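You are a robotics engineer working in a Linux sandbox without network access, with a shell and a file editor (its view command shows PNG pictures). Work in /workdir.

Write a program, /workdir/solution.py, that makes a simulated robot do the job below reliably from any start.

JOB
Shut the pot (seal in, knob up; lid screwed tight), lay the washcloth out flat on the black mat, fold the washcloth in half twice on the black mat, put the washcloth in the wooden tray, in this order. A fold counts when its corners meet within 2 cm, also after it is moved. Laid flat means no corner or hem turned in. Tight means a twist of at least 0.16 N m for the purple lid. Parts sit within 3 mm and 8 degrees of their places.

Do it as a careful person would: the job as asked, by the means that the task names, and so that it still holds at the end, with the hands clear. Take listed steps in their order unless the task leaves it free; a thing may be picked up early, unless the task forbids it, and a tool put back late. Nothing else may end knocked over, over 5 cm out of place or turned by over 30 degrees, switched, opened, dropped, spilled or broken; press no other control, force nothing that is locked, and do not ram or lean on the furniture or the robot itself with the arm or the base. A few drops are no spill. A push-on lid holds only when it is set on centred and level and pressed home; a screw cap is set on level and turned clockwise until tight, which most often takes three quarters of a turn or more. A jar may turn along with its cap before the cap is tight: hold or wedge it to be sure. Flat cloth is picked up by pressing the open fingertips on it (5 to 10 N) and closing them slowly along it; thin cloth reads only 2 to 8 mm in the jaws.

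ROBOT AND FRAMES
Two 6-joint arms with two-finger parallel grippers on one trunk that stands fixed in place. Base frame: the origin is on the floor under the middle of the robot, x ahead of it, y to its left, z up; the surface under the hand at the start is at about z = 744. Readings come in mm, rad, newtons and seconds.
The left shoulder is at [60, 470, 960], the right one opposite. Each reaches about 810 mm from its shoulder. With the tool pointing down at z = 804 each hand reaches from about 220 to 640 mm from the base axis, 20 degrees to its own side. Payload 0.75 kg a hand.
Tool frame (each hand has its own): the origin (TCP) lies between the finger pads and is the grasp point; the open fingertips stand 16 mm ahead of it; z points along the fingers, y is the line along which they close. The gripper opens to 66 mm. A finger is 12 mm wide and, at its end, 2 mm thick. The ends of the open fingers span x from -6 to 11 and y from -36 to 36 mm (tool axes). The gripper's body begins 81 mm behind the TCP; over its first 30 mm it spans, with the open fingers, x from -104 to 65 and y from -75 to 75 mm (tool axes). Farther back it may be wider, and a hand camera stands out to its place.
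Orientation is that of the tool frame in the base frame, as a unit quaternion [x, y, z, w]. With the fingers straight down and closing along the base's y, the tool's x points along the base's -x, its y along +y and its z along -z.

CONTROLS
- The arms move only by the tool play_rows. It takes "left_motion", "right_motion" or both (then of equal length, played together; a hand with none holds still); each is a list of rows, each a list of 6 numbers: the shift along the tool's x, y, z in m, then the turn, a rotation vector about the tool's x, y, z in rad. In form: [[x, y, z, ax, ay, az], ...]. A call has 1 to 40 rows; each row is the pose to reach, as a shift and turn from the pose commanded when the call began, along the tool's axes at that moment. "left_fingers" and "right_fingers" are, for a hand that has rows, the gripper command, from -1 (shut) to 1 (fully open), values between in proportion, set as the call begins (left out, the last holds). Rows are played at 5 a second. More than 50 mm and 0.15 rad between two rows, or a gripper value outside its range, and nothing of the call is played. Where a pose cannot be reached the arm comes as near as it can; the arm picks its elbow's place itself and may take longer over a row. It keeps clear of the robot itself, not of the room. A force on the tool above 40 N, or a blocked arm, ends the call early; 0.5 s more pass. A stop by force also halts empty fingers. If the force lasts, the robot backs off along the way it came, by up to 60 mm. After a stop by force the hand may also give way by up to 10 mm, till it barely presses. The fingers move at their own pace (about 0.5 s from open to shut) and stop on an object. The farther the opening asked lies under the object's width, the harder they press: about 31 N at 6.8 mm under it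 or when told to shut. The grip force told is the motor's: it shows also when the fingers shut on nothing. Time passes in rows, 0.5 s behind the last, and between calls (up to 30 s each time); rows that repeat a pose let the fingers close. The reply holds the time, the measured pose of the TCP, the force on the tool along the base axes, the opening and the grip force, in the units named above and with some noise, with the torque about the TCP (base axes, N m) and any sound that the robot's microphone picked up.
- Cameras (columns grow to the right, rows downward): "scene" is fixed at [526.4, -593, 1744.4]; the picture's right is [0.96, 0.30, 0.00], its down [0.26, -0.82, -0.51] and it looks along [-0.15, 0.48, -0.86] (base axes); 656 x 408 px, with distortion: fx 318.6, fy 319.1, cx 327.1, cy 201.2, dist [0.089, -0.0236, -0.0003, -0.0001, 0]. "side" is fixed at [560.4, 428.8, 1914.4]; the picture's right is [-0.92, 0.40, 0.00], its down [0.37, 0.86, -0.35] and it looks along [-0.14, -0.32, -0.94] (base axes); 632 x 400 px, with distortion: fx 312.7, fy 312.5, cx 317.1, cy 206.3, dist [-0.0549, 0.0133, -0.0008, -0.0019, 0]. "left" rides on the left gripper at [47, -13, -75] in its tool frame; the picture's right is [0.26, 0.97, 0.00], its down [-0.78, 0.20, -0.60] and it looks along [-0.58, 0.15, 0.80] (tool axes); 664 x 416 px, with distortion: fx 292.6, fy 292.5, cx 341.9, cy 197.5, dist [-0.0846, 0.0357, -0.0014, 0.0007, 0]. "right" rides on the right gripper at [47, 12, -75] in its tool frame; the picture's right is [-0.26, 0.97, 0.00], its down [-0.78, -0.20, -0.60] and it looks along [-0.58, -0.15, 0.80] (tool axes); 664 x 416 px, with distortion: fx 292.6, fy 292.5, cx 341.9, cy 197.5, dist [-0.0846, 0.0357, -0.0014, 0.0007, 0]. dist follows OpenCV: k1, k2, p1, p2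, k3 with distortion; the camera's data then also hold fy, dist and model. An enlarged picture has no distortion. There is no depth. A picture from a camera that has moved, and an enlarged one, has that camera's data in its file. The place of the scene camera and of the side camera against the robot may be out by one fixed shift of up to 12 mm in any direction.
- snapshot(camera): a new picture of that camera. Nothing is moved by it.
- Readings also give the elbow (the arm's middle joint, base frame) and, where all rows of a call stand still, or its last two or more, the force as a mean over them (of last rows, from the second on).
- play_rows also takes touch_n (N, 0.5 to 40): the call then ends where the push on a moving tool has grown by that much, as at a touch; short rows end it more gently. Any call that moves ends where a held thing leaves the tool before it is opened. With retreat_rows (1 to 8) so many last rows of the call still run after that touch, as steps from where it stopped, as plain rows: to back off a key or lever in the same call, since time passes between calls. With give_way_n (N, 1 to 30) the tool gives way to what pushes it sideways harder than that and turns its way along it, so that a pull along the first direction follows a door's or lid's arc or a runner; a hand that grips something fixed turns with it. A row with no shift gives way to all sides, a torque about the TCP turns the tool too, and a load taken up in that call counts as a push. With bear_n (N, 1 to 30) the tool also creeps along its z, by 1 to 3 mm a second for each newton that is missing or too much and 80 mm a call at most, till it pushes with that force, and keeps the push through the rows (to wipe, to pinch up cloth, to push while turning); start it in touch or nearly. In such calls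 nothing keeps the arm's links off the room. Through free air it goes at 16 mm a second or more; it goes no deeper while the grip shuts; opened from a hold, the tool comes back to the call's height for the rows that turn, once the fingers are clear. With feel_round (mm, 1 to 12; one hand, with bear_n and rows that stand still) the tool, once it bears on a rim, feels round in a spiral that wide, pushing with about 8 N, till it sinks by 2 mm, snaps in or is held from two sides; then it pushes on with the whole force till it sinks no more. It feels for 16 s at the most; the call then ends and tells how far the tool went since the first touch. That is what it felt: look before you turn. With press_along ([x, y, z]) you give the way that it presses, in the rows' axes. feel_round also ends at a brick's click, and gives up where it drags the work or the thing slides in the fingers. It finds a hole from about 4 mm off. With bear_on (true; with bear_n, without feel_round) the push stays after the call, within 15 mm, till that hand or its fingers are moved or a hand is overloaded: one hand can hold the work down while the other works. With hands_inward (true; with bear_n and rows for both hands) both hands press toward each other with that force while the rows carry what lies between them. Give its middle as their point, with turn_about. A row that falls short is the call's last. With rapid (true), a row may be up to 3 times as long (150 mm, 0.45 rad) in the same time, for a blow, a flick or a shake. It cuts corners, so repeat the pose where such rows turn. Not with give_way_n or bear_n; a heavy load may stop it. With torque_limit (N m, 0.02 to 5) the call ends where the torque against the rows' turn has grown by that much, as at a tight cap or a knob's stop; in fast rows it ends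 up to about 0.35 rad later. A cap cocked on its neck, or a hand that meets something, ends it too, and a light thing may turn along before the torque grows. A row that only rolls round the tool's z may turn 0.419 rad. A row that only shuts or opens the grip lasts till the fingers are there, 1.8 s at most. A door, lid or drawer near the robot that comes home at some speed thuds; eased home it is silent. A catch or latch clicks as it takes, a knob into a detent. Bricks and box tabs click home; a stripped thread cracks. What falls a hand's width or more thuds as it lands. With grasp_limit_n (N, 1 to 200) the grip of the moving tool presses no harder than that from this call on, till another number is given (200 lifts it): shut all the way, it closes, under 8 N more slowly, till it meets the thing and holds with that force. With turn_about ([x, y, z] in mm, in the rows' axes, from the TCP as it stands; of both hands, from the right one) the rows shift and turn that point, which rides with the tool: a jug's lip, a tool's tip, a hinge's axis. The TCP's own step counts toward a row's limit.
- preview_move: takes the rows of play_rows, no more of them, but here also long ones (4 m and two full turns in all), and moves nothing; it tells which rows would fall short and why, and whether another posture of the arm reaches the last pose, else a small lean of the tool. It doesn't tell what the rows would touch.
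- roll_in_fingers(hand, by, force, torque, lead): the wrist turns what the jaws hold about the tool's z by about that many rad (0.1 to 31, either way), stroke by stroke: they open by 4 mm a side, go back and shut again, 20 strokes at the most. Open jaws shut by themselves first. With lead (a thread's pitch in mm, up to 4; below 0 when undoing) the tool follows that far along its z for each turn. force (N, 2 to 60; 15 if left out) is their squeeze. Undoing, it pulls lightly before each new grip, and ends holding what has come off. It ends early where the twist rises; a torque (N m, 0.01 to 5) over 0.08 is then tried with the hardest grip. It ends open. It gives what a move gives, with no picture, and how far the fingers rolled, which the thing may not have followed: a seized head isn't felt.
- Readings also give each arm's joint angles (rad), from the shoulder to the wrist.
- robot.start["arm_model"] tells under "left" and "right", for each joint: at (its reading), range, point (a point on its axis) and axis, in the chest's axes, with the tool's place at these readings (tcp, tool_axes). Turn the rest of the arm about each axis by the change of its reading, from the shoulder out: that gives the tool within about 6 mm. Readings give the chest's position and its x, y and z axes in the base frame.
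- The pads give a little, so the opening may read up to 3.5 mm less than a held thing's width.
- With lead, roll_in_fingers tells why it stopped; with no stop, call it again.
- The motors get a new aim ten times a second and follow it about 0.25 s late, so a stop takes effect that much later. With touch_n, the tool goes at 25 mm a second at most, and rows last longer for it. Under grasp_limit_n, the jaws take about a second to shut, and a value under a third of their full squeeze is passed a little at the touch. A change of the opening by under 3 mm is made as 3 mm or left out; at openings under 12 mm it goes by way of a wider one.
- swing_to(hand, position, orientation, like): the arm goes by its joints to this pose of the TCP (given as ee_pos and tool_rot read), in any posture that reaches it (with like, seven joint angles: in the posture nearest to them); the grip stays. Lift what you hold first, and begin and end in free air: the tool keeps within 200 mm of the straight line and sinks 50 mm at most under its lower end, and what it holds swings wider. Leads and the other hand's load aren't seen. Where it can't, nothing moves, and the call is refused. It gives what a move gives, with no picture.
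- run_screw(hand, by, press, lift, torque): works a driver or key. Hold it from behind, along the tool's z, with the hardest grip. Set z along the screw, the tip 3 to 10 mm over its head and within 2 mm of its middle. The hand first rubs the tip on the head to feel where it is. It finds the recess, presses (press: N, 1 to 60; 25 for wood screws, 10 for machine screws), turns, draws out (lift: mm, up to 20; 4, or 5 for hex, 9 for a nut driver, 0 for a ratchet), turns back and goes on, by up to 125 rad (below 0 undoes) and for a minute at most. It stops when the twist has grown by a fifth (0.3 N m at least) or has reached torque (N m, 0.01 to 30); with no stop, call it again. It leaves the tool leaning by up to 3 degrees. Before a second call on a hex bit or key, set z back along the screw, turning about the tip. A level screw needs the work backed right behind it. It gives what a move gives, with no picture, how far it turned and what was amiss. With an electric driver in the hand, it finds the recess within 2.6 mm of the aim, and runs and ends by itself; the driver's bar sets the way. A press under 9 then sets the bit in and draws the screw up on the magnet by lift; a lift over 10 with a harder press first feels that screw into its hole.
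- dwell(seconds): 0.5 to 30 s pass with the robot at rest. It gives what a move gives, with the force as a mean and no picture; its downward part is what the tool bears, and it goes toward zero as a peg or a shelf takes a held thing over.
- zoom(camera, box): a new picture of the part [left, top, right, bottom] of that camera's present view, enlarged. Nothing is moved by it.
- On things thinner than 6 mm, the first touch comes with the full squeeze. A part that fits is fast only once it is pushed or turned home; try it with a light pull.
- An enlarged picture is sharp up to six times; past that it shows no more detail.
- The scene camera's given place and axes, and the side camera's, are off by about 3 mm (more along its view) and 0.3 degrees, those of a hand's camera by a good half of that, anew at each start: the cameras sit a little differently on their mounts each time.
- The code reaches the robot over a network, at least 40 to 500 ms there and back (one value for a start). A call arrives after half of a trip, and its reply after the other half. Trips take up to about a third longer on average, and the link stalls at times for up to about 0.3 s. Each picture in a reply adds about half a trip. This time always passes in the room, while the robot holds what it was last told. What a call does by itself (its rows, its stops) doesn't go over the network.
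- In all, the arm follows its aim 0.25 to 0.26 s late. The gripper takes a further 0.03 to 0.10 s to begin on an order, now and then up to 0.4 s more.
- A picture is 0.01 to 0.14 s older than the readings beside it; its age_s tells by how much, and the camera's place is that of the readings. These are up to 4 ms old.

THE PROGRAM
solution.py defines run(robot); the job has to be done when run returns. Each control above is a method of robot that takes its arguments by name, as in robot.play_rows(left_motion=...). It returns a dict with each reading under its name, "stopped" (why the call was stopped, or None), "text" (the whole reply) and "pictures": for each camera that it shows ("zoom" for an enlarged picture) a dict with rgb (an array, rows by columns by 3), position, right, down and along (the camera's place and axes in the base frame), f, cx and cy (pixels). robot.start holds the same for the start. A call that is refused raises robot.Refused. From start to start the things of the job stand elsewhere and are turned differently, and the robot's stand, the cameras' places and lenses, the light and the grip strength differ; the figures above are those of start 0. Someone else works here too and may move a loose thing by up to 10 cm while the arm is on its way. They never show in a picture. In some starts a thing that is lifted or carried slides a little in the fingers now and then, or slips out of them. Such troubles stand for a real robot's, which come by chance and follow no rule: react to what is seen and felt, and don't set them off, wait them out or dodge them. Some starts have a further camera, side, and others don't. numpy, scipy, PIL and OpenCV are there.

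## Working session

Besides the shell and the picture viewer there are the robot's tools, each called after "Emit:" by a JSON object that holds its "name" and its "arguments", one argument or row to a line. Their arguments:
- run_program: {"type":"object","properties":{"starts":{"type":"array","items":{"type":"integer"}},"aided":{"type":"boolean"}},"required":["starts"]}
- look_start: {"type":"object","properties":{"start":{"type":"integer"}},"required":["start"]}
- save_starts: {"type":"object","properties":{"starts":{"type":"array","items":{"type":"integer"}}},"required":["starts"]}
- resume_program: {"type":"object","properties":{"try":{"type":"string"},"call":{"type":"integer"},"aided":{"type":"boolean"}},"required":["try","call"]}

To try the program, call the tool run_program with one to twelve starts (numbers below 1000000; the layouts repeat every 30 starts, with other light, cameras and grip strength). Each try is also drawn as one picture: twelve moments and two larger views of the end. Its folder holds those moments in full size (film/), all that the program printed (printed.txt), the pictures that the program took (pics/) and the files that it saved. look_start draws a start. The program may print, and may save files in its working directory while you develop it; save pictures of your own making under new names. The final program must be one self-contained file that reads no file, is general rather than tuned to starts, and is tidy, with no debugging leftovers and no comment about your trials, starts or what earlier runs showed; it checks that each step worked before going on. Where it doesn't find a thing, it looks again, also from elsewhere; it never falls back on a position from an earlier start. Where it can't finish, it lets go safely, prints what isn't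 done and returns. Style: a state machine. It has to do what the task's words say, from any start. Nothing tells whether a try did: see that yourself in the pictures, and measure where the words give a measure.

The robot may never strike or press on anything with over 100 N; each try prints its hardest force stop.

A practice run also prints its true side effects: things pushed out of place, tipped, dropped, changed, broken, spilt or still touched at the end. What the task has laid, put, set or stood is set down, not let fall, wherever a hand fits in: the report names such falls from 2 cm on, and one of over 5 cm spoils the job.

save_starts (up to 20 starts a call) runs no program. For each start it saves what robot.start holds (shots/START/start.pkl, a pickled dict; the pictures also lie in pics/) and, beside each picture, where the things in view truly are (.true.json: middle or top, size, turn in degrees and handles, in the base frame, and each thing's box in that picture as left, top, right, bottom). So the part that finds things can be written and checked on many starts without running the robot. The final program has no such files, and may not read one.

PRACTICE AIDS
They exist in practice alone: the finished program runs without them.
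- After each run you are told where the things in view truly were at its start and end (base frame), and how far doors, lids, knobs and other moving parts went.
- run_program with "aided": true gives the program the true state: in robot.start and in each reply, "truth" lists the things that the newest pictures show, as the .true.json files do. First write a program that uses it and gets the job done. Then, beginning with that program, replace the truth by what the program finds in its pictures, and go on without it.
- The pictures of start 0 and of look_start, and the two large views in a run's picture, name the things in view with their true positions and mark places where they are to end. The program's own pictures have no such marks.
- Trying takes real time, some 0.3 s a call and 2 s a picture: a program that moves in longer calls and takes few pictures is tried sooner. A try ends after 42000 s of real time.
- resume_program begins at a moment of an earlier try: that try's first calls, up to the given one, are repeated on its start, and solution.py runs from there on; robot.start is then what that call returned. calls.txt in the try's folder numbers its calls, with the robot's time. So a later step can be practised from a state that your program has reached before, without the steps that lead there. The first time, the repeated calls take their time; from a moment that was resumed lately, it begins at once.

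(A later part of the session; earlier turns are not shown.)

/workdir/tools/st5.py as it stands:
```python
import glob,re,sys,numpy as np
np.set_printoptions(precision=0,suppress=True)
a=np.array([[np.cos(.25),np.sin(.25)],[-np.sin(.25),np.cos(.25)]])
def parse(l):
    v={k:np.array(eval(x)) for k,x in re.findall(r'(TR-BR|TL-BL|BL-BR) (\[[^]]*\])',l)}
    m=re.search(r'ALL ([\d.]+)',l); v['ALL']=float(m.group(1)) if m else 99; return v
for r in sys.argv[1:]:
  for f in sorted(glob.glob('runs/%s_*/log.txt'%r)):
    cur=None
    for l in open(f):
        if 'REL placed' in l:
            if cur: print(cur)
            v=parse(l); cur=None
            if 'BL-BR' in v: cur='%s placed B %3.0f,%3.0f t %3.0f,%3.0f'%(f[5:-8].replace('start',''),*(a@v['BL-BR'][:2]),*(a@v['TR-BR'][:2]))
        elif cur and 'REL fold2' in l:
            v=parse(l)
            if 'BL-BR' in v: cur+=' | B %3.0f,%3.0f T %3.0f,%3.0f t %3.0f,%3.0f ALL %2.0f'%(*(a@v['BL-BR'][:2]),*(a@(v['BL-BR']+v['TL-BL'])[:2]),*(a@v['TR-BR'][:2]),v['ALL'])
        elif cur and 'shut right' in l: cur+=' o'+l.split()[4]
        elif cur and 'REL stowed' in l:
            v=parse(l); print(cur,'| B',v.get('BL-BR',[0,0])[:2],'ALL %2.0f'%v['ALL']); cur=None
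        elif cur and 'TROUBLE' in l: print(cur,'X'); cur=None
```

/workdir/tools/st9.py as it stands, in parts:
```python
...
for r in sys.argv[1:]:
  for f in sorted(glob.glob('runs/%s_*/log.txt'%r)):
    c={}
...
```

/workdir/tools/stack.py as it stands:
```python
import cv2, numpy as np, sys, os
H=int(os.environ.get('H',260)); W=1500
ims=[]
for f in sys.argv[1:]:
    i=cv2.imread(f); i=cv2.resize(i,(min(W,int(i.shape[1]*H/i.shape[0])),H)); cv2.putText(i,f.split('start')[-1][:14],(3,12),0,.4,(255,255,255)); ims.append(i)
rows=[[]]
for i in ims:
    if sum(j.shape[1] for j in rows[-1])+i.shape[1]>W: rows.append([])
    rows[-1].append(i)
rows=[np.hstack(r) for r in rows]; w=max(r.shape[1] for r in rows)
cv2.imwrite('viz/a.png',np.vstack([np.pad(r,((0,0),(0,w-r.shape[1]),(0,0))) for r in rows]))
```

Emit:
{"name": "run_program", "arguments": {
  "starts": [165,166,167,168,169,170,171,172,173,174,175,191],
  "aided": true
}}

```text
start 165: the program ran to its end; ended at 402 s after 212 calls; force stops 0; side effects: none; picture: runs/234_start165/film.png
truly, at the start (base frame, mm): body butter pot middle [352.0, 399.0, 766.0], turned -26.0 degrees; white seal middle [276.0, 403.0, 746.0], turned 6.0 degrees; purple lid middle [342.0, 508.0, 750.0], turned 153.0 degrees; washcloth middle [564.0, 402.0, 757.0], its own corners [[608.0, 405.0, 745.0], [610.0, 311.0, 741.0], [512.0, 449.0, 741.0], [533.0, 547.0, 742.0]], 31% lying open; black mat top [490.0, 50.0, 744.0], turned -90.0 degrees; cloth tray top [571.0, -327.0, 746.0], turned -93.0 degrees
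truly, at the end (base frame, mm): body butter pot middle [352.0, 399.0, 766.0], turned -26.0 degrees; white seal middle [276.0, 403.0, 746.0], turned 6.0 degrees; purple lid middle [342.0, 508.0, 750.0], turned 153.0 degrees; washcloth middle [517.0, -340.0, 750.0], its own corners [[589.0, -270.0, 758.0], [589.0, -268.0, 750.0], [582.0, -272.0, 750.0], [583.0, -274.0, 749.0]], 27% lying open; black mat top [490.0, 50.0, 744.0], turned -90.0 degrees; cloth tray top [571.0, -327.0, 746.0], turned -93.0 degrees; wooden tray middle [571.0, -327.0, 754.0], turned -93.0 degrees
Done.

start 166: the program ran to its end; ended at 445 s after 232 calls; force stops 0; side effects: none; picture: runs/234_start166/film.png
truly, at the start (base frame, mm): body butter pot middle [360.0, 265.0, 766.0], turned 18.0 degrees; white seal middle [435.0, 355.0, 746.0], turned 178.0 degrees; purple lid middle [430.0, 463.0, 750.0], turned 2.0 degrees; washcloth middle [623.0, 392.0, 761.0], its own corners [[649.0, 413.0, 741.0], [705.0, 321.0, 741.0], [535.0, 403.0, 742.0], [574.0, 491.0, 743.0]], 27% lying open; black mat top [540.0, 0.0, 744.0], turned -90.0 degrees; cloth tray top [538.0, -396.0, 746.0], turned -96.0 degrees
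truly, at the end (base frame, mm): body butter pot middle [360.0, 265.0, 766.0], turned 18.0 degrees; white seal middle [435.0, 355.0, 746.0], turned 178.0 degrees; purple lid middle [430.0, 463.0, 750.0], turned 2.0 degrees; washcloth middle [484.0, -410.0, 750.0], its own corners [[561.0, -345.0, 749.0], [554.0, -345.0, 749.0], [553.0, -346.0, 747.0], [560.0, -347.0, 751.0]], 26% lying open; black mat top [540.0, 0.0, 744.0], turned -90.0 degrees; cloth tray top [538.0, -396.0, 746.0], turned -96.0 degrees; wooden tray middle [538.0, -396.0, 754.0], turned -96.0 degrees
Done.

start 167: the program ran to its end; ended at 304 s after 206 calls; force stops 0; side effects: none; picture: runs/234_start167/film.png
truly, at the start (base frame, mm): body butter pot middle [381.0, 340.0, 766.0], turned 1.0 degrees; white seal middle [367.0, 270.0, 746.0], turned -107.0 degrees; purple lid middle [412.0, 439.0, 750.0], turned 103.0 degrees; washcloth middle [634.0, 390.0, 760.0], its own corners [[635.0, 375.0, 741.0], [657.0, 295.0, 741.0], [556.0, 441.0, 741.0], [628.0, 523.0, 742.0]], 27% lying open; black mat top [540.0, 0.0, 744.0], turned -90.0 degrees; cloth tray top [494.0, -378.0, 746.0], turned -89.0 degrees; wooden tray middle [494.0, -378.0, 754.0], turned -89.0 degrees
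truly, at the end (base frame, mm): body butter pot middle [381.0, 340.0, 766.0], turned 1.0 degrees; white seal middle [367.0, 270.0, 746.0], turned -107.0 degrees; purple lid middle [412.0, 439.0, 750.0], turned 103.0 degrees; washcloth middle [449.0, -388.0, 750.0], its own corners [[515.0, -320.0, 748.0], [520.0, -315.0, 747.0], [520.0, -315.0, 749.0], [518.0, -325.0, 747.0]], 24% lying open; black mat top [540.0, 0.0, 744.0], turned -90.0 degrees; cloth tray top [494.0, -378.0, 746.0], turned -89.0 degrees; wooden tray middle [494.0, -378.0, 754.0], turned -89.0 degrees
Done.

start 168: the program ran to its end; ended at 1118 s after 664 calls; force stops 0; side effects: none; picture: runs/234_start168/film.png
truly, at the start (base frame, mm): body butter pot middle [393.0, 372.0, 766.0], turned 174.0 degrees; white seal middle [311.0, 407.0, 746.0], turned -19.0 degrees; purple lid middle [384.0, 592.0, 750.0], turned 67.0 degrees; washcloth middle [586.0, 395.0, 757.0], its own corners [[632.0, 392.0, 747.0], [614.0, 311.0, 741.0], [535.0, 452.0, 741.0], [576.0, 545.0, 751.0]], 28% lying open; black mat top [490.0, 50.0, 744.0], turned -90.0 degrees; cloth tray top [479.0, -324.0, 746.0], turned -91.0 degrees; wooden tray middle [479.0, -324.0, 754.0], turned -91.0 degrees
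truly, at the end (base frame, mm): body butter pot middle [393.0, 372.0, 766.0], turned 174.0 degrees; white seal middle [311.0, 407.0, 746.0], turned -19.0 degrees; purple lid middle [384.0, 592.0, 750.0], turned 67.0 degrees; washcloth middle [427.0, -336.0, 750.0], its own corners [[501.0, -278.0, 747.0], [496.0, -270.0, 762.0], [497.0, -267.0, 755.0], [493.0, -263.0, 755.0]], 26% lying open; black mat top [490.0, 50.0, 744.0], turned -90.0 degrees; cloth tray top [479.0, -324.0, 746.0], turned -91.0 degrees; wooden tray middle [479.0, -324.0, 754.0], turned -91.0 degrees
judge_cloth: the cloth is out of reach
stretch: the fingers got no hold of the cloth
stow: the folds have come apart
trail: the cloth does not hang from the hand
Done.

start 169: the program ran to its end; ended at 921 s after 543 calls; force stops 0; side effects: none; picture: runs/234_start169/film.png
truly, at the start (base frame, mm): body butter pot middle [336.0, 286.0, 766.0], turned 176.0 degrees; white seal middle [451.0, 560.0, 746.0], turned 86.0 degrees; purple lid middle [317.0, 384.0, 750.0], turned -173.0 degrees; washcloth middle [551.0, 314.0, 756.0], its own corners [[587.0, 313.0, 741.0], [618.0, 223.0, 750.0], [498.0, 308.0, 741.0], [502.0, 458.0, 742.0]], 37% lying open; black mat top [490.0, 0.0, 744.0], turned -90.0 degrees; cloth tray top [483.0, -407.0, 746.0], turned -109.0 degrees
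truly, at the end (base frame, mm): body butter pot middle [336.0, 286.0, 766.0], turned 176.0 degrees; white seal middle [451.0, 560.0, 746.0], turned 86.0 degrees; purple lid middle [317.0, 384.0, 750.0], turned -173.0 degrees; washcloth middle [423.0, -404.0, 750.0], its own corners [[501.0, -349.0, 747.0], [512.0, -352.0, 747.0], [511.0, -355.0, 752.0], [503.0, -362.0, 747.0]], 27% lying open; black mat top [490.0, 0.0, 744.0], turned -90.0 degrees; cloth tray top [483.0, -407.0, 746.0], turned -109.0 degrees; wooden tray middle [483.0, -407.0, 754.0], turned -109.0 degrees
lay: the cloth slipped or the hand was stopped
stretch: the fingers got no hold of the cloth
fold_twice: the corners of the strip's tail do not meet
stretch: the cloth slipped or the hand was stopped
Done.

start 170: the program ran to its end; ended at 307 s after 206 calls; force stops 0; side effects: none; picture: runs/234_start170/film.png
truly, at the start (base frame, mm): body butter pot middle [353.0, 337.0, 766.0], turned -120.0 degrees; white seal middle [324.0, 585.0, 746.0], turned 110.0 degrees; purple lid middle [375.0, 496.0, 750.0], turned 164.0 degrees; washcloth middle [572.0, 397.0, 760.0], its own corners [[609.0, 393.0, 747.0], [600.0, 302.0, 741.0], [522.0, 464.0, 741.0], [592.0, 554.0, 747.0]], 29% lying open; black mat top [490.0, 50.0, 744.0], turned -90.0 degrees; cloth tray top [465.0, -347.0, 746.0], turned -88.0 degrees
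truly, at the end (base frame, mm): body butter pot middle [353.0, 337.0, 766.0], turned -120.0 degrees; white seal middle [324.0, 585.0, 746.0], turned 110.0 degrees; purple lid middle [375.0, 496.0, 750.0], turned 164.0 degrees; washcloth middle [413.0, -360.0, 750.0], its own corners [[479.0, -287.0, 749.0], [478.0, -296.0, 747.0], [482.0, -285.0, 753.0], [482.0, -285.0, 750.0]], 26% lying open; black mat top [490.0, 50.0, 744.0], turned -90.0 degrees; cloth tray top [465.0, -347.0, 746.0], turned -88.0 degrees; wooden tray middle [465.0, -347.0, 754.0], turned -88.0 degrees
Done.

start 171: the program ran to its end; ended at 369 s after 206 calls; force stops 0; side effects: none; picture: runs/234_start171/film.png
truly, at the start (base frame, mm): body butter pot middle [404.0, 276.0, 766.0], turned -51.0 degrees; white seal middle [300.0, 306.0, 746.0], turned -160.0 degrees; purple lid middle [401.0, 503.0, 750.0], turned -74.0 degrees; washcloth middle [570.0, 361.0, 756.0], its own corners [[605.0, 353.0, 741.0], [632.0, 261.0, 748.0], [499.0, 405.0, 741.0], [556.0, 520.0, 742.0]], 35% lying open; black mat top [490.0, 0.0, 744.0], turned -90.0 degrees; cloth tray top [577.0, -377.0, 746.0], turned -84.0 degrees
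truly, at the end (base frame, mm): body butter pot middle [404.0, 276.0, 766.0], turned -51.0 degrees; white seal middle [300.0, 306.0, 746.0], turned -160.0 degrees; purple lid middle [401.0, 503.0, 750.0], turned -74.0 degrees; washcloth middle [524.0, -399.0, 750.0], its own corners [[584.0, -326.0, 749.0], [587.0, -328.0, 747.0], [586.0, -317.0, 755.0], [586.0, -319.0, 749.0]], 26% lying open; black mat top [490.0, 0.0, 744.0], turned -90.0 degrees; cloth tray top [577.0, -377.0, 746.0], turned -84.0 degrees; wooden tray middle [577.0, -377.0, 754.0], turned -84.0 degrees
Done.

start 172: the program ran to its end; ended at 1351 s after 736 calls; force stops 0; side effects: none; picture: runs/234_start172/film.png
truly, at the start (base frame, mm): body butter pot middle [357.0, 288.0, 766.0], turned -29.0 degrees; white seal middle [347.0, 376.0, 746.0], turned 119.0 degrees; purple lid middle [338.0, 474.0, 750.0], turned -165.0 degrees; washcloth middle [580.0, 389.0, 765.0], its own corners [[588.0, 389.0, 741.0], [598.0, 290.0, 750.0], [532.0, 436.0, 741.0], [555.0, 515.0, 741.0]], 24% lying open; black mat top [490.0, 0.0, 744.0], turned -90.0 degrees; cloth tray top [558.0, -396.0, 746.0], turned -100.0 degrees
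truly, at the end (base frame, mm): body butter pot middle [357.0, 288.0, 766.0], turned -29.0 degrees; white seal middle [347.0, 376.0, 746.0], turned 119.0 degrees; purple lid middle [338.0, 474.0, 750.0], turned -165.0 degrees; washcloth middle [395.0, -10.0, 750.0], its own corners [[445.0, 66.0, 745.0], [437.0, 77.0, 759.0], [438.0, 78.0, 758.0], [428.0, 52.0, 747.0]], 26% lying open; black mat top [490.0, 0.0, 744.0], turned -90.0 degrees; cloth tray top [558.0, -396.0, 746.0], turned -100.0 degrees
stretch: the hand did not get to the cloth
fold_once: the first fold is not neat
fold_twice: the second fold is not neat
fold_once: the first fold is not neat
fold_twice: the second fold is not neat

start 173: the program ran to its end; ended at 1309 s after 731 calls; force stops 0; side effects: none; picture: runs/234_start173/film.png
truly, at the start (base frame, mm): body butter pot middle [316.0, 413.0, 766.0], turned -118.0 degrees; white seal middle [238.0, 442.0, 746.0], turned -86.0 degrees; purple lid middle [277.0, 526.0, 750.0], turned -117.0 degrees; washcloth middle [508.0, 464.0, 760.0], its own corners [[530.0, 458.0, 741.0], [565.0, 387.0, 741.0], [420.0, 462.0, 742.0], [456.0, 606.0, 743.0]], 32% lying open; black mat top [440.0, 100.0, 744.0], turned -90.0 degrees; cloth tray top [457.0, -309.0, 746.0], turned -98.0 degrees; wooden tray middle [457.0, -309.0, 754.0], turned -98.0 degrees
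truly, at the end (base frame, mm): body butter pot middle [316.0, 413.0, 766.0], turned -118.0 degrees; white seal middle [238.0, 442.0, 746.0], turned -86.0 degrees; purple lid middle [277.0, 526.0, 750.0], turned -117.0 degrees; washcloth middle [403.0, 46.0, 747.0], its own corners [[467.0, 197.0, 752.0], [461.0, 197.0, 745.0], [477.0, -99.0, 749.0], [478.0, -93.0, 749.0]], 51% lying open; black mat top [440.0, 100.0, 744.0], turned -90.0 degrees; cloth tray top [457.0, -309.0, 746.0], turned -98.0 degrees
fold_once: the first fold is not neat
lay: the cloth slipped or the hand was stopped
fold_twice: the second fold is not neat
stretch: the cloth slipped or the hand was stopped
fold_once: the first fold is not neat
fold_twice: the cloth slipped or the hand was stopped

start 174: the program ran to its end; ended at 388 s after 250 calls; force stops 0; side effects: none; picture: runs/234_start174/film.png
truly, at the start (base frame, mm): body butter pot middle [332.0, 393.0, 766.0], turned -32.0 degrees; white seal middle [302.0, 480.0, 746.0], turned 97.0 degrees; purple lid middle [416.0, 602.0, 750.0], turned 58.0 degrees; washcloth middle [567.0, 470.0, 764.0], its own corners [[575.0, 477.0, 741.0], [606.0, 374.0, 748.0], [503.0, 510.0, 741.0], [573.0, 600.0, 745.0]], 23% lying open; black mat top [490.0, 100.0, 744.0], turned -90.0 degrees; cloth tray top [522.0, -302.0, 746.0], turned -96.0 degrees
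truly, at the end (base frame, mm): body butter pot middle [332.0, 393.0, 766.0], turned -32.0 degrees; white seal middle [302.0, 480.0, 746.0], turned 97.0 degrees; purple lid middle [416.0, 602.0, 750.0], turned 58.0 degrees; washcloth middle [467.0, -314.0, 750.0], its own corners [[541.0, -247.0, 752.0], [538.0, -257.0, 747.0], [537.0, -247.0, 747.0], [539.0, -246.0, 748.0]], 26% lying open; black mat top [490.0, 100.0, 744.0], turned -90.0 degrees; cloth tray top [522.0, -302.0, 746.0], turned -96.0 degrees; wooden tray middle [522.0, -302.0, 754.0], turned -96.0 degrees
Done.

start 175: the program ran to its end; ended at 1308 s after 707 calls; force stops 0; side effects: none; picture: runs/234_start175/film.png
truly, at the start (base frame, mm): body butter pot middle [305.0, 290.0, 766.0], turned 112.0 degrees; white seal middle [452.0, 281.0, 746.0], turned -134.0 degrees; purple lid middle [493.0, 537.0, 750.0], turned 129.0 degrees; washcloth middle [597.0, 357.0, 758.0], its own corners [[633.0, 369.0, 745.0], [647.0, 262.0, 755.0], [536.0, 333.0, 742.0], [540.0, 493.0, 742.0]], 34% lying open; black mat top [540.0, 0.0, 744.0], turned -90.0 degrees; cloth tray top [560.0, -387.0, 746.0], turned -90.0 degrees
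truly, at the end (base frame, mm): body butter pot middle [305.0, 290.0, 766.0], turned 112.0 degrees; white seal middle [452.0, 281.0, 746.0], turned -134.0 degrees; purple lid middle [493.0, 537.0, 750.0], turned 129.0 degrees; washcloth middle [446.0, -4.0, 750.0], its own corners [[588.0, 16.0, 745.0], [358.0, -128.0, 759.0], [356.0, -131.0, 745.0], [352.0, 161.0, 745.0]], 56% lying open; black mat top [540.0, 0.0, 744.0], turned -90.0 degrees; cloth tray top [560.0, -387.0, 746.0], turned -90.0 degrees
pat: the folds have come apart
trail: the cloth does not hang from the hand
fold_twice: the corners of the strip's tail do not meet
fold_twice: the cloth slipped or the hand was stopped

start 191: the program ran to its end; ended at 1269 s after 657 calls; force stops 0; side effects: none; picture: runs/234_start191/film.png
truly, at the start (base frame, mm): body butter pot middle [298.0, 301.0, 766.0], turned -161.0 degrees; white seal middle [233.0, 428.0, 746.0], turned 97.0 degrees; purple lid middle [333.0, 467.0, 750.0], turned -138.0 degrees; washcloth middle [534.0, 377.0, 756.0], its own corners [[569.0, 379.0, 746.0], [573.0, 287.0, 741.0], [475.0, 414.0, 741.0], [500.0, 529.0, 744.0]], 29% lying open; black mat top [440.0, 0.0, 744.0], turned -90.0 degrees; cloth tray top [498.0, -369.0, 746.0], turned -84.0 degrees
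truly, at the end (base frame, mm): body butter pot middle [298.0, 301.0, 766.0], turned -161.0 degrees; white seal middle [233.0, 428.0, 746.0], turned 97.0 degrees; purple lid middle [333.0, 467.0, 750.0], turned -138.0 degrees; washcloth middle [453.0, -389.0, 751.0], its own corners [[521.0, -328.0, 747.0], [521.0, -318.0, 753.0], [524.0, -316.0, 747.0], [519.0, -323.0, 748.0]], 27% lying open; black mat top [440.0, 0.0, 744.0], turned -90.0 degrees; cloth tray top [498.0, -369.0, 746.0], turned -84.0 degrees; wooden tray middle [498.0, -369.0, 754.0], turned -84.0 degrees
lay: the cloth slipped or the hand was stopped
stow: the folds have come apart
trail: the cloth does not hang from the hand
fold_twice: the corners of the strip's tail do not meet
Done.
```

```bash
cd /workdir; python3 tools/st9.py 234 | cut -c1-170; python3 tools/st5.py 234; for f in runs/234_*/log.txt; do grep -H "REL stowed" $f | cut -d' ' -f1,7- | sed 's#runs/234_start##; s#/log.txt##; s/BL \[[^]]*\] TL/TL/'; done
```

```text
234_166  164 2103 L  -7, 17 R  -5, -1 pin  -1,  4,  4 o 2.7 2.3 2.3 sep 109 tipL  23,  4,  7 BR  25,-37,-282 hang   6, 16,  6 t   3, -2
234_170  138 1032 L  -9,  8 R   4, -5 pin  -1,  1, -3 o 1.9 1.9 2.4 sep 109 tipL  16,  6, 16 BR  26,-24,-272 hang   8, 20, -5 t   2,  5
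234_165  144 3210 L -11, 21 R  -2, -3 pin  -1,  2,  2 o 2.0 2.0 2.5 sep 110 tipL  23,  4,  7 BR   2,-12,-282 hang   6,  6, -3 t  -0,  3
234_175  188 0321 L  -8, 24 R   0, -3 pin  -1,  3,  0 o 2.1 1.8 2.4 sep 106 tipL  25,  7, 10 BR  49,-42,-271 hang   2, 20, -2 t  -2,  4
234_191  580 0321 L  -2, 20 R  -5, -2 pin   4,  4,  0 o 2.6 2.3 2.5 sep 111 tipL  10,  3, 13 BR  24,-24,-276 hang  -8,  6, -1 t  -2,  4
234_173  401 2103 L  -8,  9 R   2, -4 pin   4, -1, -6 o 3.0 1.9 2.7 sep 111 tipL  15,  5, 16 BR  26,-28,-273 hang  -6, 28, -8 t  -7,  1
234_172  716 0321 L  -4, 16 R -18, 23 pin   3,  0, -2 o 2.3 2.2 2.6 sep 109 tipL  10,  6, 14 BR  24,-18,-274 hang -21, -5, 17 t -19,-11
234_171  138 1032 L -11, 12 R   1, -6 pin   1,  0, -7 o 2.5 2.4 2.5 sep 113 tipL  11,  8, 22 BR  24,-46,-264 hang   1, 23,-10 t  -5,  6
234_174  182 1230 L  -9,  9 R  -4, -8 pin  -2, -1, -4 o 2.0 1.7 2.4 sep 110 tipL  18,  8, 17 BR  26,-26,-272 hang  -3, 12, -6 t  -5,  9
234_168  596 0321 L  -5, 20 R  -2, -1 pin  -1,  0, -4 o 2.1 2.1 2.3 sep 104 tipL  16,  3, 11 BR  28,-23,-280 hang  -9, 26, -1 t  -7,  7
234_169  475 3012 L  -4, 16 R   3, -5 pin   0,  3, -5 o 2.6 2.4 2.6 sep 102 tipL  23,  6, 10 BR  35,-22,-272 hang  -1,  7,-11 t  -6,  9
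234_167  138 3012 L  -7, 11 R  -3, -3 pin   5,  1, -5 o 2.7 2.4 2.7 sep 115 tipL  10,  8, 23 BR  37,-16,-267 hang -12, 23, -6 t  -7,  8
234_191  223 3012 L -11, 10 R  -5, -1 pin  -1, -1, -5 o 4.1 2.3 2.5 sep 113 tipL  13,  6, 16 BR  48,-47,-266 hang  -3, 24, -9 t  -7,  9
234_168  391 1230 L -13, -6 R  -2,-10 pin   3, -3, -6 o 2.1 2.1 2.3 sep 111 tipL   8, 13, 29 BR  42,-11,-248 hang   8,  8,-17 t  -2, 20
234_169  302 1032 L  -3, 14 R  -3, -4 pin   4,  4, -1 o 2.6 2.4 2.6 sep 110 tipL  15,  2, 11 BR  21, -4,-271 hang   3,  4, -9 t -11, 13
234_191  450 0123 L   1, 25 R  -5,  1 pin  -4,  6,  2 o 2.2 2.1 2.8 sep 102 tipL  19, -2,  6 BR  30,-42,-282 hang  -5,  6,  4 t  -9, 17
234_172  452 3210 L  -9,  6 R -20,-11 pin   1, -3,-10 o 2.3 2.2 2.3 sep 112 tipL   9,  8, 23 BR  16, -3,-264 hang   3, -7,-13 t  -6, 21
234_175  510 0123 L   4, 18 R  -1,  0 pin  15,  4,  6 o 2.1 2.1 2.7 sep 108 tipL   6,  4,  9 BR  65,-43,-256 hang -22, 15,-15 t -23, 15
234_165 placed B   4, -4 t  -3,  4 | B   5,  1 T   2,  8 t  -2,  4 ALL 10 o4.4 | B [5 4] ALL 11
234_166 placed B  11, -9 t   3, -2 | B  15, -7 T  10,  3 t   3, -2 ALL 16 o4.9 | B [ 8 -2] ALL  9
234_167 placed B  -9,  3 t  -7,  8 | B  -4, 10 T  -3, 10 t  -6,  8 ALL 12 o5.7 | B [ 1 10] ALL 10
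234_168 placed B  -9, 23 t  -6, 21 | B  -2, 35 T   0, 30 t  -4, 21 ALL 35 o3.9 | B [10 29] ALL 34
234_168 placed B   0, -7 t  -7,  7 | B  -0, -4 T  -2,  0 t  -7,  7 ALL 17 o3.9 | B [-5  8] ALL 19
234_169 placed B   7, -3 t  -6,  9 | B   6,  3 T   5,  5 t  -6, 10 ALL 14 o4.9 | B [7 8] ALL 13
234_170 placed B   1, -2 t   2,  5 | B   6,  8 T   5, 10 t   2,  5 ALL 12 o3.8 | B [ 4 11] ALL 13
234_171 placed B  -6,  5 t  -5,  6 | B  -2, 14 T  -3, 13 t  -5,  6 ALL 17 o6.3 | B [ 0 12] ALL 15
234_172 placed B -14, 20 t  -6, 20 | B -13, 28 T -15, 26 t  -7, 19 ALL 32 X
234_172 placed B  -8, -4 t -18,-11 | B  -5, 13 T  -4, 13 t -20, -9 ALL 30 X
234_173 placed B  -4, -4 t  -7,  4 | B   0,  5 T   2,  3 t  -6,  4 ALL 11 X
234_174 placed B  -3, -0 t  -4,  8 | B   0,  8 T  -4,  9 t  -5,  9 ALL 12 o4.1 | B [ 4 11] ALL 13
234_175 placed B   8,  2 t  -2,  5 | B  11,  7 T   7, 14 t  -2,  5 ALL 15 o2.1 o2.1 o5.1 | B [ 9 11] ALL 25
234_191 placed B  -7, -3 t  -7,  9 | B  -3,  6 T  -5,  4 t  -7,  9 ALL 11 o1.9 o2.0 o2.5 | B [6 1] ALL 22
234_191 placed B  -4, -7 t  -2,  4 | B  -2,  5 T  -1,  9 t  -2,  4 ALL 10 o1.6 o3.3 | B [1 9] ALL 13
165:[192 TR-BR [-2,2,2] TL-BL [0,2,-7] BL-BR [5,4,9] ALL 11.0 xy 8.1
165:[206 TR-BR [-1,2,1] TL-BL [0,2,-8] BL-BR [6,4,9] ALL 11.5 xy 8.5
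166:[212 TR-BR [1,0,2] TL-BL [0,3,-2] BL-BR [8,-2,4] ALL 9.2 xy 8.2
166:[226 TR-BR [1,1,2] TL-BL [1,2,-2] BL-BR [7,-1,4] ALL 8.3 xy 8.1
167:[186 TR-BR [-3,4,1] TL-BL [1,0,-2] BL-BR [1,10,2] ALL 10.2 xy 10.2
167:[200 TR-BR [-3,5,1] TL-BL [0,0,-2] BL-BR [2,10,2] ALL 10.4 xy 10.2
168:[439 TR-BR [-4,17,-3] TL-BL [-2,4,1] BL-BR [10,29,3] ALL 34.2 xy 34.0
168:[644 TR-BR [-8,14,9] TL-BL [1,3,-7] BL-BR [-5,8,16] ALL 18.6 xy 16.1
168:[658 TR-BR [-8,15,8] TL-BL [1,3,-7] BL-BR [-5,8,15] ALL 18.8 xy 17.0
169:[523 TR-BR [-3,13,0] TL-BL [1,2,-6] BL-BR [7,8,6] ALL 13.3 xy 13.3
169:[537 TR-BR [-2,13,0] TL-BL [1,3,-5] BL-BR [8,7,5] ALL 13.5 xy 13.5
170:[186 TR-BR [1,9,2] TL-BL [0,0,-3] BL-BR [4,11,6] ALL 13.2 xy 11.7
170:[200 TR-BR [1,9,2] TL-BL [0,0,-3] BL-BR [4,11,6] ALL 13.2 xy 11.7
171:[186 TR-BR [-2,3,2] TL-BL [-1,-2,-7] BL-BR [0,12,9] ALL 15.0 xy 12.0
171:[200 TR-BR [-3,2,2] TL-BL [0,-2,-6] BL-BR [-1,11,8] ALL 13.6 xy 11.0
174:[230 TR-BR [0,10,0] TL-BL [-2,0,-4] BL-BR [4,11,5] ALL 12.7 xy 11.7
174:[244 TR-BR [-1,10,0] TL-BL [-2,1,-4] BL-BR [3,10,5] ALL 11.6 xy 11.0
175:[254 TR-BR [-1,2,1] TL-BL [-2,13,-3] BL-BR [9,11,3] ALL 25.0 xy 25.0
175:[268 TR-BR [-1,3,1] TL-BL [-2,12,-2] BL-BR [9,12,2] ALL 25.0 xy 25.0
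191:[289 TR-BR [-10,16,0] TL-BL [-14,16,-2] BL-BR [6,1,3] ALL 22.1 xy 21.9
191:[637 TR-BR [-1,5,1] TL-BL [3,3,-6] BL-BR [1,9,7] ALL 12.7 xy 12.6
191:[651 TR-BR [-2,5,1] TL-BL [3,2,-6] BL-BR [0,10,6] ALL 12.4 xy 12.4
```

```bash
cd /workdir && grep "stroked" runs/234_start16[567]/log.txt | tail -3 | cut -c1-160; for s in 172 173 175; do echo == $s; grep -E "STATE (trail|stretch|lay|groom|fold)|TROUBLE" runs/234_start$s/log.txt | awk '{printf "%s ", ($3=="STATE")? substr($1,2)":"$4 : "<<"$0">>\n"}'; echo; done; grep -B12 "TROUBLE fold_twice the cloth slipped" runs/234_start17[35]/log.txt | cut -d- -f2- | cut -c1-190
```

```text
runs/234_start166/log.txt:[221 430s]   stroked right [ 546.  -343.7    7. ] by [ 0.3 -2.4 -0.1] [6.5 2.2 1.1]
runs/234_start167/log.txt:[111 182s]   stroked right [471.4  10.3   3. ] by [ 3.4 -7.   2. ] [ 6.8 10.9  1.9]
runs/234_start167/log.txt:[195 293s]   stroked right [ 514.3 -326.6    7. ] by [-0.3 -2.9  0.4] [6.2 2.8 2.4]
== 172
26:trail 51:trail 66:stretch 99:lay 118:lay 136:lay 146:trail 161:stretch <<[169 332s] TROUBLE stretch the hand did not get to the cloth>>
 188:lay 206:lay 216:trail 231:stretch 273:lay 300:lay 318:lay 328:groom 337:groom 350:fold_once <<[372 702s] TROUBLE fold_once the first fold is not neat>>
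 388:lay 398:fold_once 420:fold_twice <<[471 854s] TROUBLE fold_twice the second fold is not neat>>
 479:trail 504:trail 528:stretch 561:lay 572:fold_once <<[594 1090s] TROUBLE fold_once the first fold is not neat>>
 610:lay 620:groom 641:groom 662:fold_once 684:fold_twice <<[735 1348s] TROUBLE fold_twice the second fold is not neat>>
 
== 173
26:trail 51:trail 76:trail 100:stretch 124:lay 134:groom 151:fold_once <<[173 315s] TROUBLE fold_once the first fold is not neat>>
 189:lay 207:lay 217:trail 232:stretch 256:lay <<[259 485s] TROUBLE lay the cloth slipped or the hand was stopped>>
 275:trail 290:stretch 323:lay 334:groom 347:fold_once 369:fold_twice <<[420 756s] TROUBLE fold_twice the second fold is not neat>>
 428:trail 443:stretch <<[463 834s] TROUBLE stretch the cloth slipped or the hand was stopped>>
 479:trail 494:stretch 527:lay 538:fold_once <<[560 1008s] TROUBLE fold_once the first fold is not neat>>
 576:lay 586:groom 603:fold_once 625:fold_twice <<[639 1148s] TROUBLE fold_twice the cloth slipped or the hand was stopped>>
 659:lay 677:lay 687:groom 700:groom 709:fold_once 731:fold_twice 
== 175
26:trail 41:stretch 83:lay 111:lay 121:groom 134:fold_once 156:fold_twice <<[273 457s] TROUBLE pat the folds have come apart>>
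 280:trail <<[301 502s] TROUBLE trail the cloth does not hang from the hand>>
 313:trail 338:trail 353:stretch 386:lay 397:trail 412:stretch 445:lay 456:fold_once 478:fold_twice <<[515 928s] TROUBLE fold_twice the corners of the strip's tail do not meet>>
 527:trail 552:trail 567:stretch 600:lay 610:groom 619:fold_once 641:fold_twice <<[659 1214s] TROUBLE fold_twice the cloth slipped or the hand was stopped>>
 679:lay 697:lay 
[627 1122s] REL start BR [464,-97,9] TR-BR [-2,-3,-1] BL [462,197,8] TL-BL [-3,-1,-7]
[629 1124s] REL staggered BR [464,-97,9] TR-BR [-2,-3,-1] BL [462,197,8] TL-BL [-3,-1,-7]
[631 1128s] view area 0.07 [([469, 198], 93, 1.0, [78, 42])]
[631 1128s]   close look left [464.4 201.7] [ 5.2 -1.5] err [7.2 3.3]
[634 1135s] view area 0.10 [([416, 201], 86, 1.0, [78, 102])]
[634 1135s]   close look right [321.3 196.6] [0.9 4.3] err [-137.1    5. ]
[636 1140s]   landed right [327.5 185.1   1.5] off [1.1 4.  3.8] yaw 80.39 lean [11.5 38.7] roll 10.92 [-6.4 -8.6 13.2]
[637 1146s]   shut right 1.1 moved [-0.9  5.7  3.9] roll 10.87 [-5.5 -7.1 12.3]
[638 1146s] cloth [[459, 198, 8], [459, 196, 1], [463, -100, 8], [463, -97, 8]] open 0.5 top 10.0 pairs 7 all 298
[639 1148s]    stopped: stopped in row 5 (right hand): the held thing left the tool; the commanded pose is now the measured one
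[639 1148s]    told: {'stopped in row 5 (right hand)': 'the held thing left the tool; the commanded pose is now the measured one'}
[639 1148s]   carried right 0.4 [326.  189.6  48. ] off [ -0.7  -1.2 -14. ] yaw 80.39 tilt 44.75
runs/234_start173/log.txt:[639 1148s] TROUBLE fold_twice the cloth slipped or the hand was stopped
-
[649 1191s] REL staggered BR [474,-211,23] TR-BR [6,-9,-22] BL [480,50,19] TL-BL [8,27,-18]
[651 1195s] view area 0.08 []
[651 1195s] cloth [[488, 77, 1], [480, -220, 1], [474, -211, 23], [480, 50, 19]] open 0.49 top 23.0 pairs 33 all 297
[651 1195s]   close look left [489.9  72.1] [-0.5  4.5] err [ 1.5 -0. ]
[654 1201s] view area 0.10 [([440, -20], 90, 1.0, [84, 30])]
[654 1201s]   close look right [345.7  74.8] [-2.3  6.4] err [-136.5   31.6]
[656 1206s]   landed right [348.2  65.2   1.5] off [2.4 5.5 5.2] yaw 90.0 lean [ 5.  14.3] roll 4.07 [ -8.8 -12.2  16.6]
[657 1212s]   shut right 6.0 moved [0.2 7.7 4.7] roll 4.09 [-3.7 -2.1 15.6]
[658 1212s] cloth [[488, 77, 1], [480, -220, 1], [475, -211, 23], [476, 58, 19]] open 0.49 top 23.0 pairs 29 all 297
[659 1214s]    stopped: stopped in row 4 (right hand): the held thing left the tool; the commanded pose is now the measured one
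[659 1214s]    told: {'stopped in row 4 (right hand)': 'the held thing left the tool; the commanded pose is now the measured one'}
[659 1214s]   carried right 0.0 [348.7  69.9  33.9] off [  0.3  -3.  -28.1] yaw 90.0 tilt 33.3
runs/234_start175/log.txt:[659 1214s] TROUBLE fold_twice the cloth slipped or the hand was stopped
```

```bash
cd /workdir && for s in 172 173; do grep -E "REL (flat|fold1|fold2)|TROUBLE fold" -B1 runs/234_start$s/log.txt | grep -E "sheet|REL|TROUBLE" | cut -c1-200 | sed 's/  */ /g'; done
```

```text
[352 670s] REL flat 2 3 0 1 BR [580,-164,1] TR-BR [-282,17,19] BL [587,128,9] TL-BL [-291,13,-8]
[371 702s] sheet [395.8 -63.1] sides [151.5 296.7 130.3 288. ] fill 1.076 gaps [3.4 2.1 1.4 3.2] share 0.504 blunt [39. 15. 6. 17.] turn -3.33
[372 702s] REL fold1 BR [460,-213,1] TR-BR [-2,14,0] BL [477,78,9] TL-BL [-30,19,-8]
[372 702s] TROUBLE fold_once the first fold is not neat
[400 748s] REL flat 3 2 1 0 BR [622,-144,1] TR-BR [-293,1,0] BL [624,151,1] TL-BL [-291,-3,0]
[419 781s] sheet [393.2 -59.7] sides [140.6 297.4 139.1 303.1] fill 0.987 gaps [ 4.3 3.5 1.6 10.3] share 0.473 blunt [14. 9. 17. 15.] turn -2.0
[420 781s] REL fold1 BR [459,-204,1] TR-BR [-20,-11,0] BL [464,90,5] TL-BL [-1,-9,-3]
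[468 854s] sheet [380.4 -20.1] sides [131.3 145. 150.1 150. ] fill 1.023 gaps [2. 5.5 7.4 1.9] share 0.242 blunt [10. 10. 11. 10.] turn 22.15
[469 854s] REL fold2 BR [427,55,16] TR-BR [-12,17,-15] BL [407,79,10] TL-BL [-1,-3,-2] BL-BR [-20,24,-6] ALL 31.8 xy 31.2
[471 854s] TROUBLE fold_twice the second fold is not neat
[574 1058s] REL flat 3 0 1 2 BR [630,-126,19] TR-BR [-287,-17,-17] BL [630,156,1] TL-BL [-291,-10,12]
[593 1090s] sheet [398.2 -59. ] sides [144.8 295.9 142.4 282. ] fill 1.079 gaps [1.5 0.5 1.4 6.2] share 0.510 blunt [20. 12. 10. 12.] turn -2.02
[594 1090s] REL fold1 BR [461,-199,21] TR-BR [-4,0,-20] BL [477,83,1] TL-BL [-32,12,0]
[594 1090s] TROUBLE fold_once the first fold is not neat
[664 1242s] REL flat 0 3 2 1 BR [621,-159,3] TR-BR [-274,27,-2] BL [627,133,1] TL-BL [-292,6,0]
[683 1274s] sheet [396.5 -57.9] sides [142. 292. 142.3 292.9] fill 0.993 gaps [3.8 3. 0.3 2. ] share 0.471 blunt [17. 13. 7. 17.] turn 0.0
[684 1274s] REL fold1 BR [462,-204,12] TR-BR [-18,23,-4] BL [466,90,2] TL-BL [-1,-1,-1]
[732 1348s] sheet [390.1 -15.9] sides [146.8 133.4 148.9 135.2] fill 1.057 gaps [0.7 2.2 2. 1.4] share 0.239 blunt [13. 12. 13. 13.] turn 17.92
[733 1348s] REL fold2 BR [439,65,1] TR-BR [-17,-14,2] BL [431,76,15] TL-BL [1,1,-1] BL-BR [-8,11,14] ALL 29.9 xy 27.9
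[735 1348s] TROUBLE fold_twice the second fold is not neat
[153 284s] REL flat 1 0 3 2 BR [612,-93,10] TR-BR [-282,0,1] BL [631,197,10] TL-BL [-295,2,-5]
[172 315s] sheet [390.2 48.8] sides [143. 282.4 146. 302.6] fill 0.994 gaps [1.8 0.7 1.8 2.4] share 0.478 blunt [11. 9. 11. 13.] turn 1.06
[173 315s] REL fold1 BR [460,-91,18] TR-BR [1,-11,-13] BL [457,199,12] TL-BL [-3,-6,-11]
[173 315s] TROUBLE fold_once the first fold is not neat
[349 657s] REL flat 2 1 0 3 BR [612,-68,13] TR-BR [-293,-17,-12] BL [597,225,3] TL-BL [-286,-19,-2]
[368 688s] sheet [390.9 48.5] sides [143. 295.9 144.8 297.9] fill 0.993 gaps [2.2 2.3 3.1 1.1] share 0.484 blunt [13. 10. 11. 11.] turn -0.92
[369 688s] REL fold1 BR [460,-98,14] TR-BR [2,-4,-13] BL [461,196,10] TL-BL [-5,-2,-3]
[417 756s] sheet [399.1 -1.3] sides [165.4 138.8 155.4 79.2] fill 1.231 gaps [1. 6.1 1.2 0.7] share 0.234 blunt [13. 17. 15. 15.] turn 14.41
[418 756s] REL fold2 BR [448,95,1] TR-BR [-7,2,2] BL [447,100,11] TL-BL [2,-2,-1] BL-BR [-1,5,10] ALL 11.2 xy 8.1
[420 756s] TROUBLE fold_twice the second fold is not neat
[540 978s] REL flat 2 3 0 1 BR [637,-67,1] TR-BR [-295,-21,3] BL [615,227,1] TL-BL [-289,-22,0]
[559 1008s] sheet [391.8 48.9] sides [132. 292.1 142.8 298.9] fill 1.029 gaps [2.4 3.3 3.8 2.9] share 0.476 blunt [19. 13. 13. 17.] turn 0.97
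[560 1008s] REL fold1 BR [468,-99,1] TR-BR [-5,2,0] BL [455,198,1] TL-BL [-3,2,0]
[560 1008s] TROUBLE fold_once the first fold is not neat
[605 1088s] REL flat 3 2 1 0 BR [632,-75,4] TR-BR [-289,-20,-3] BL [616,220,1] TL-BL [-289,-22,8]
[624 1120s] sheet [392.4 50.1] sides [143.2 293.9 141.6 302.5] fill 0.999 gaps [4.1 0.6 2.8 2. ] share 0.484 blunt [15. 10. 13. 13.] turn 0.0
[625 1120s] REL fold1 BR [464,-97,9] TR-BR [-2,-3,-1] BL [462,197,8] TL-BL [-3,-1,-7]
[639 1148s] TROUBLE fold_twice the cloth slipped or the hand was stopped
[711 1277s] REL flat 3 2 1 0 BR [614,-75,1] TR-BR [-279,-17,0] BL [626,200,3] TL-BL [-289,3,6]
[730 1308s] sheet [390.7 49.7] sides [141.2 296.4 139.4 298.5] fill 1.027 gaps [0.4 0.6 1.1 1.3] share 0.489 blunt [14. 11. 14. 15.] turn 2.85
[731 1308s] REL fold1 BR [468,-90,5] TR-BR [-1,-6,0] BL [457,200,8] TL-BL [-6,0,-7]
```

```bash
cd /workdir; ls runs/224_start157 | grep -E "d24[0-9]|d25[0-9]"; python3 tools/stack.py runs/234_start173/d172_view.jpg runs/234_start173/d559_view.jpg runs/234_start173/d417_view.jpg runs/224_start157/d247_view.jpg runs/234_start172/d371_view.jpg runs/234_start172/d593_view.jpg runs/234_start172/d419_view.jpg runs/234_start172/d683_view.jpg
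```

```text
d247_view.jpg
d251_trouble.jpg
d254_view.jpg
d258_view.jpg
```

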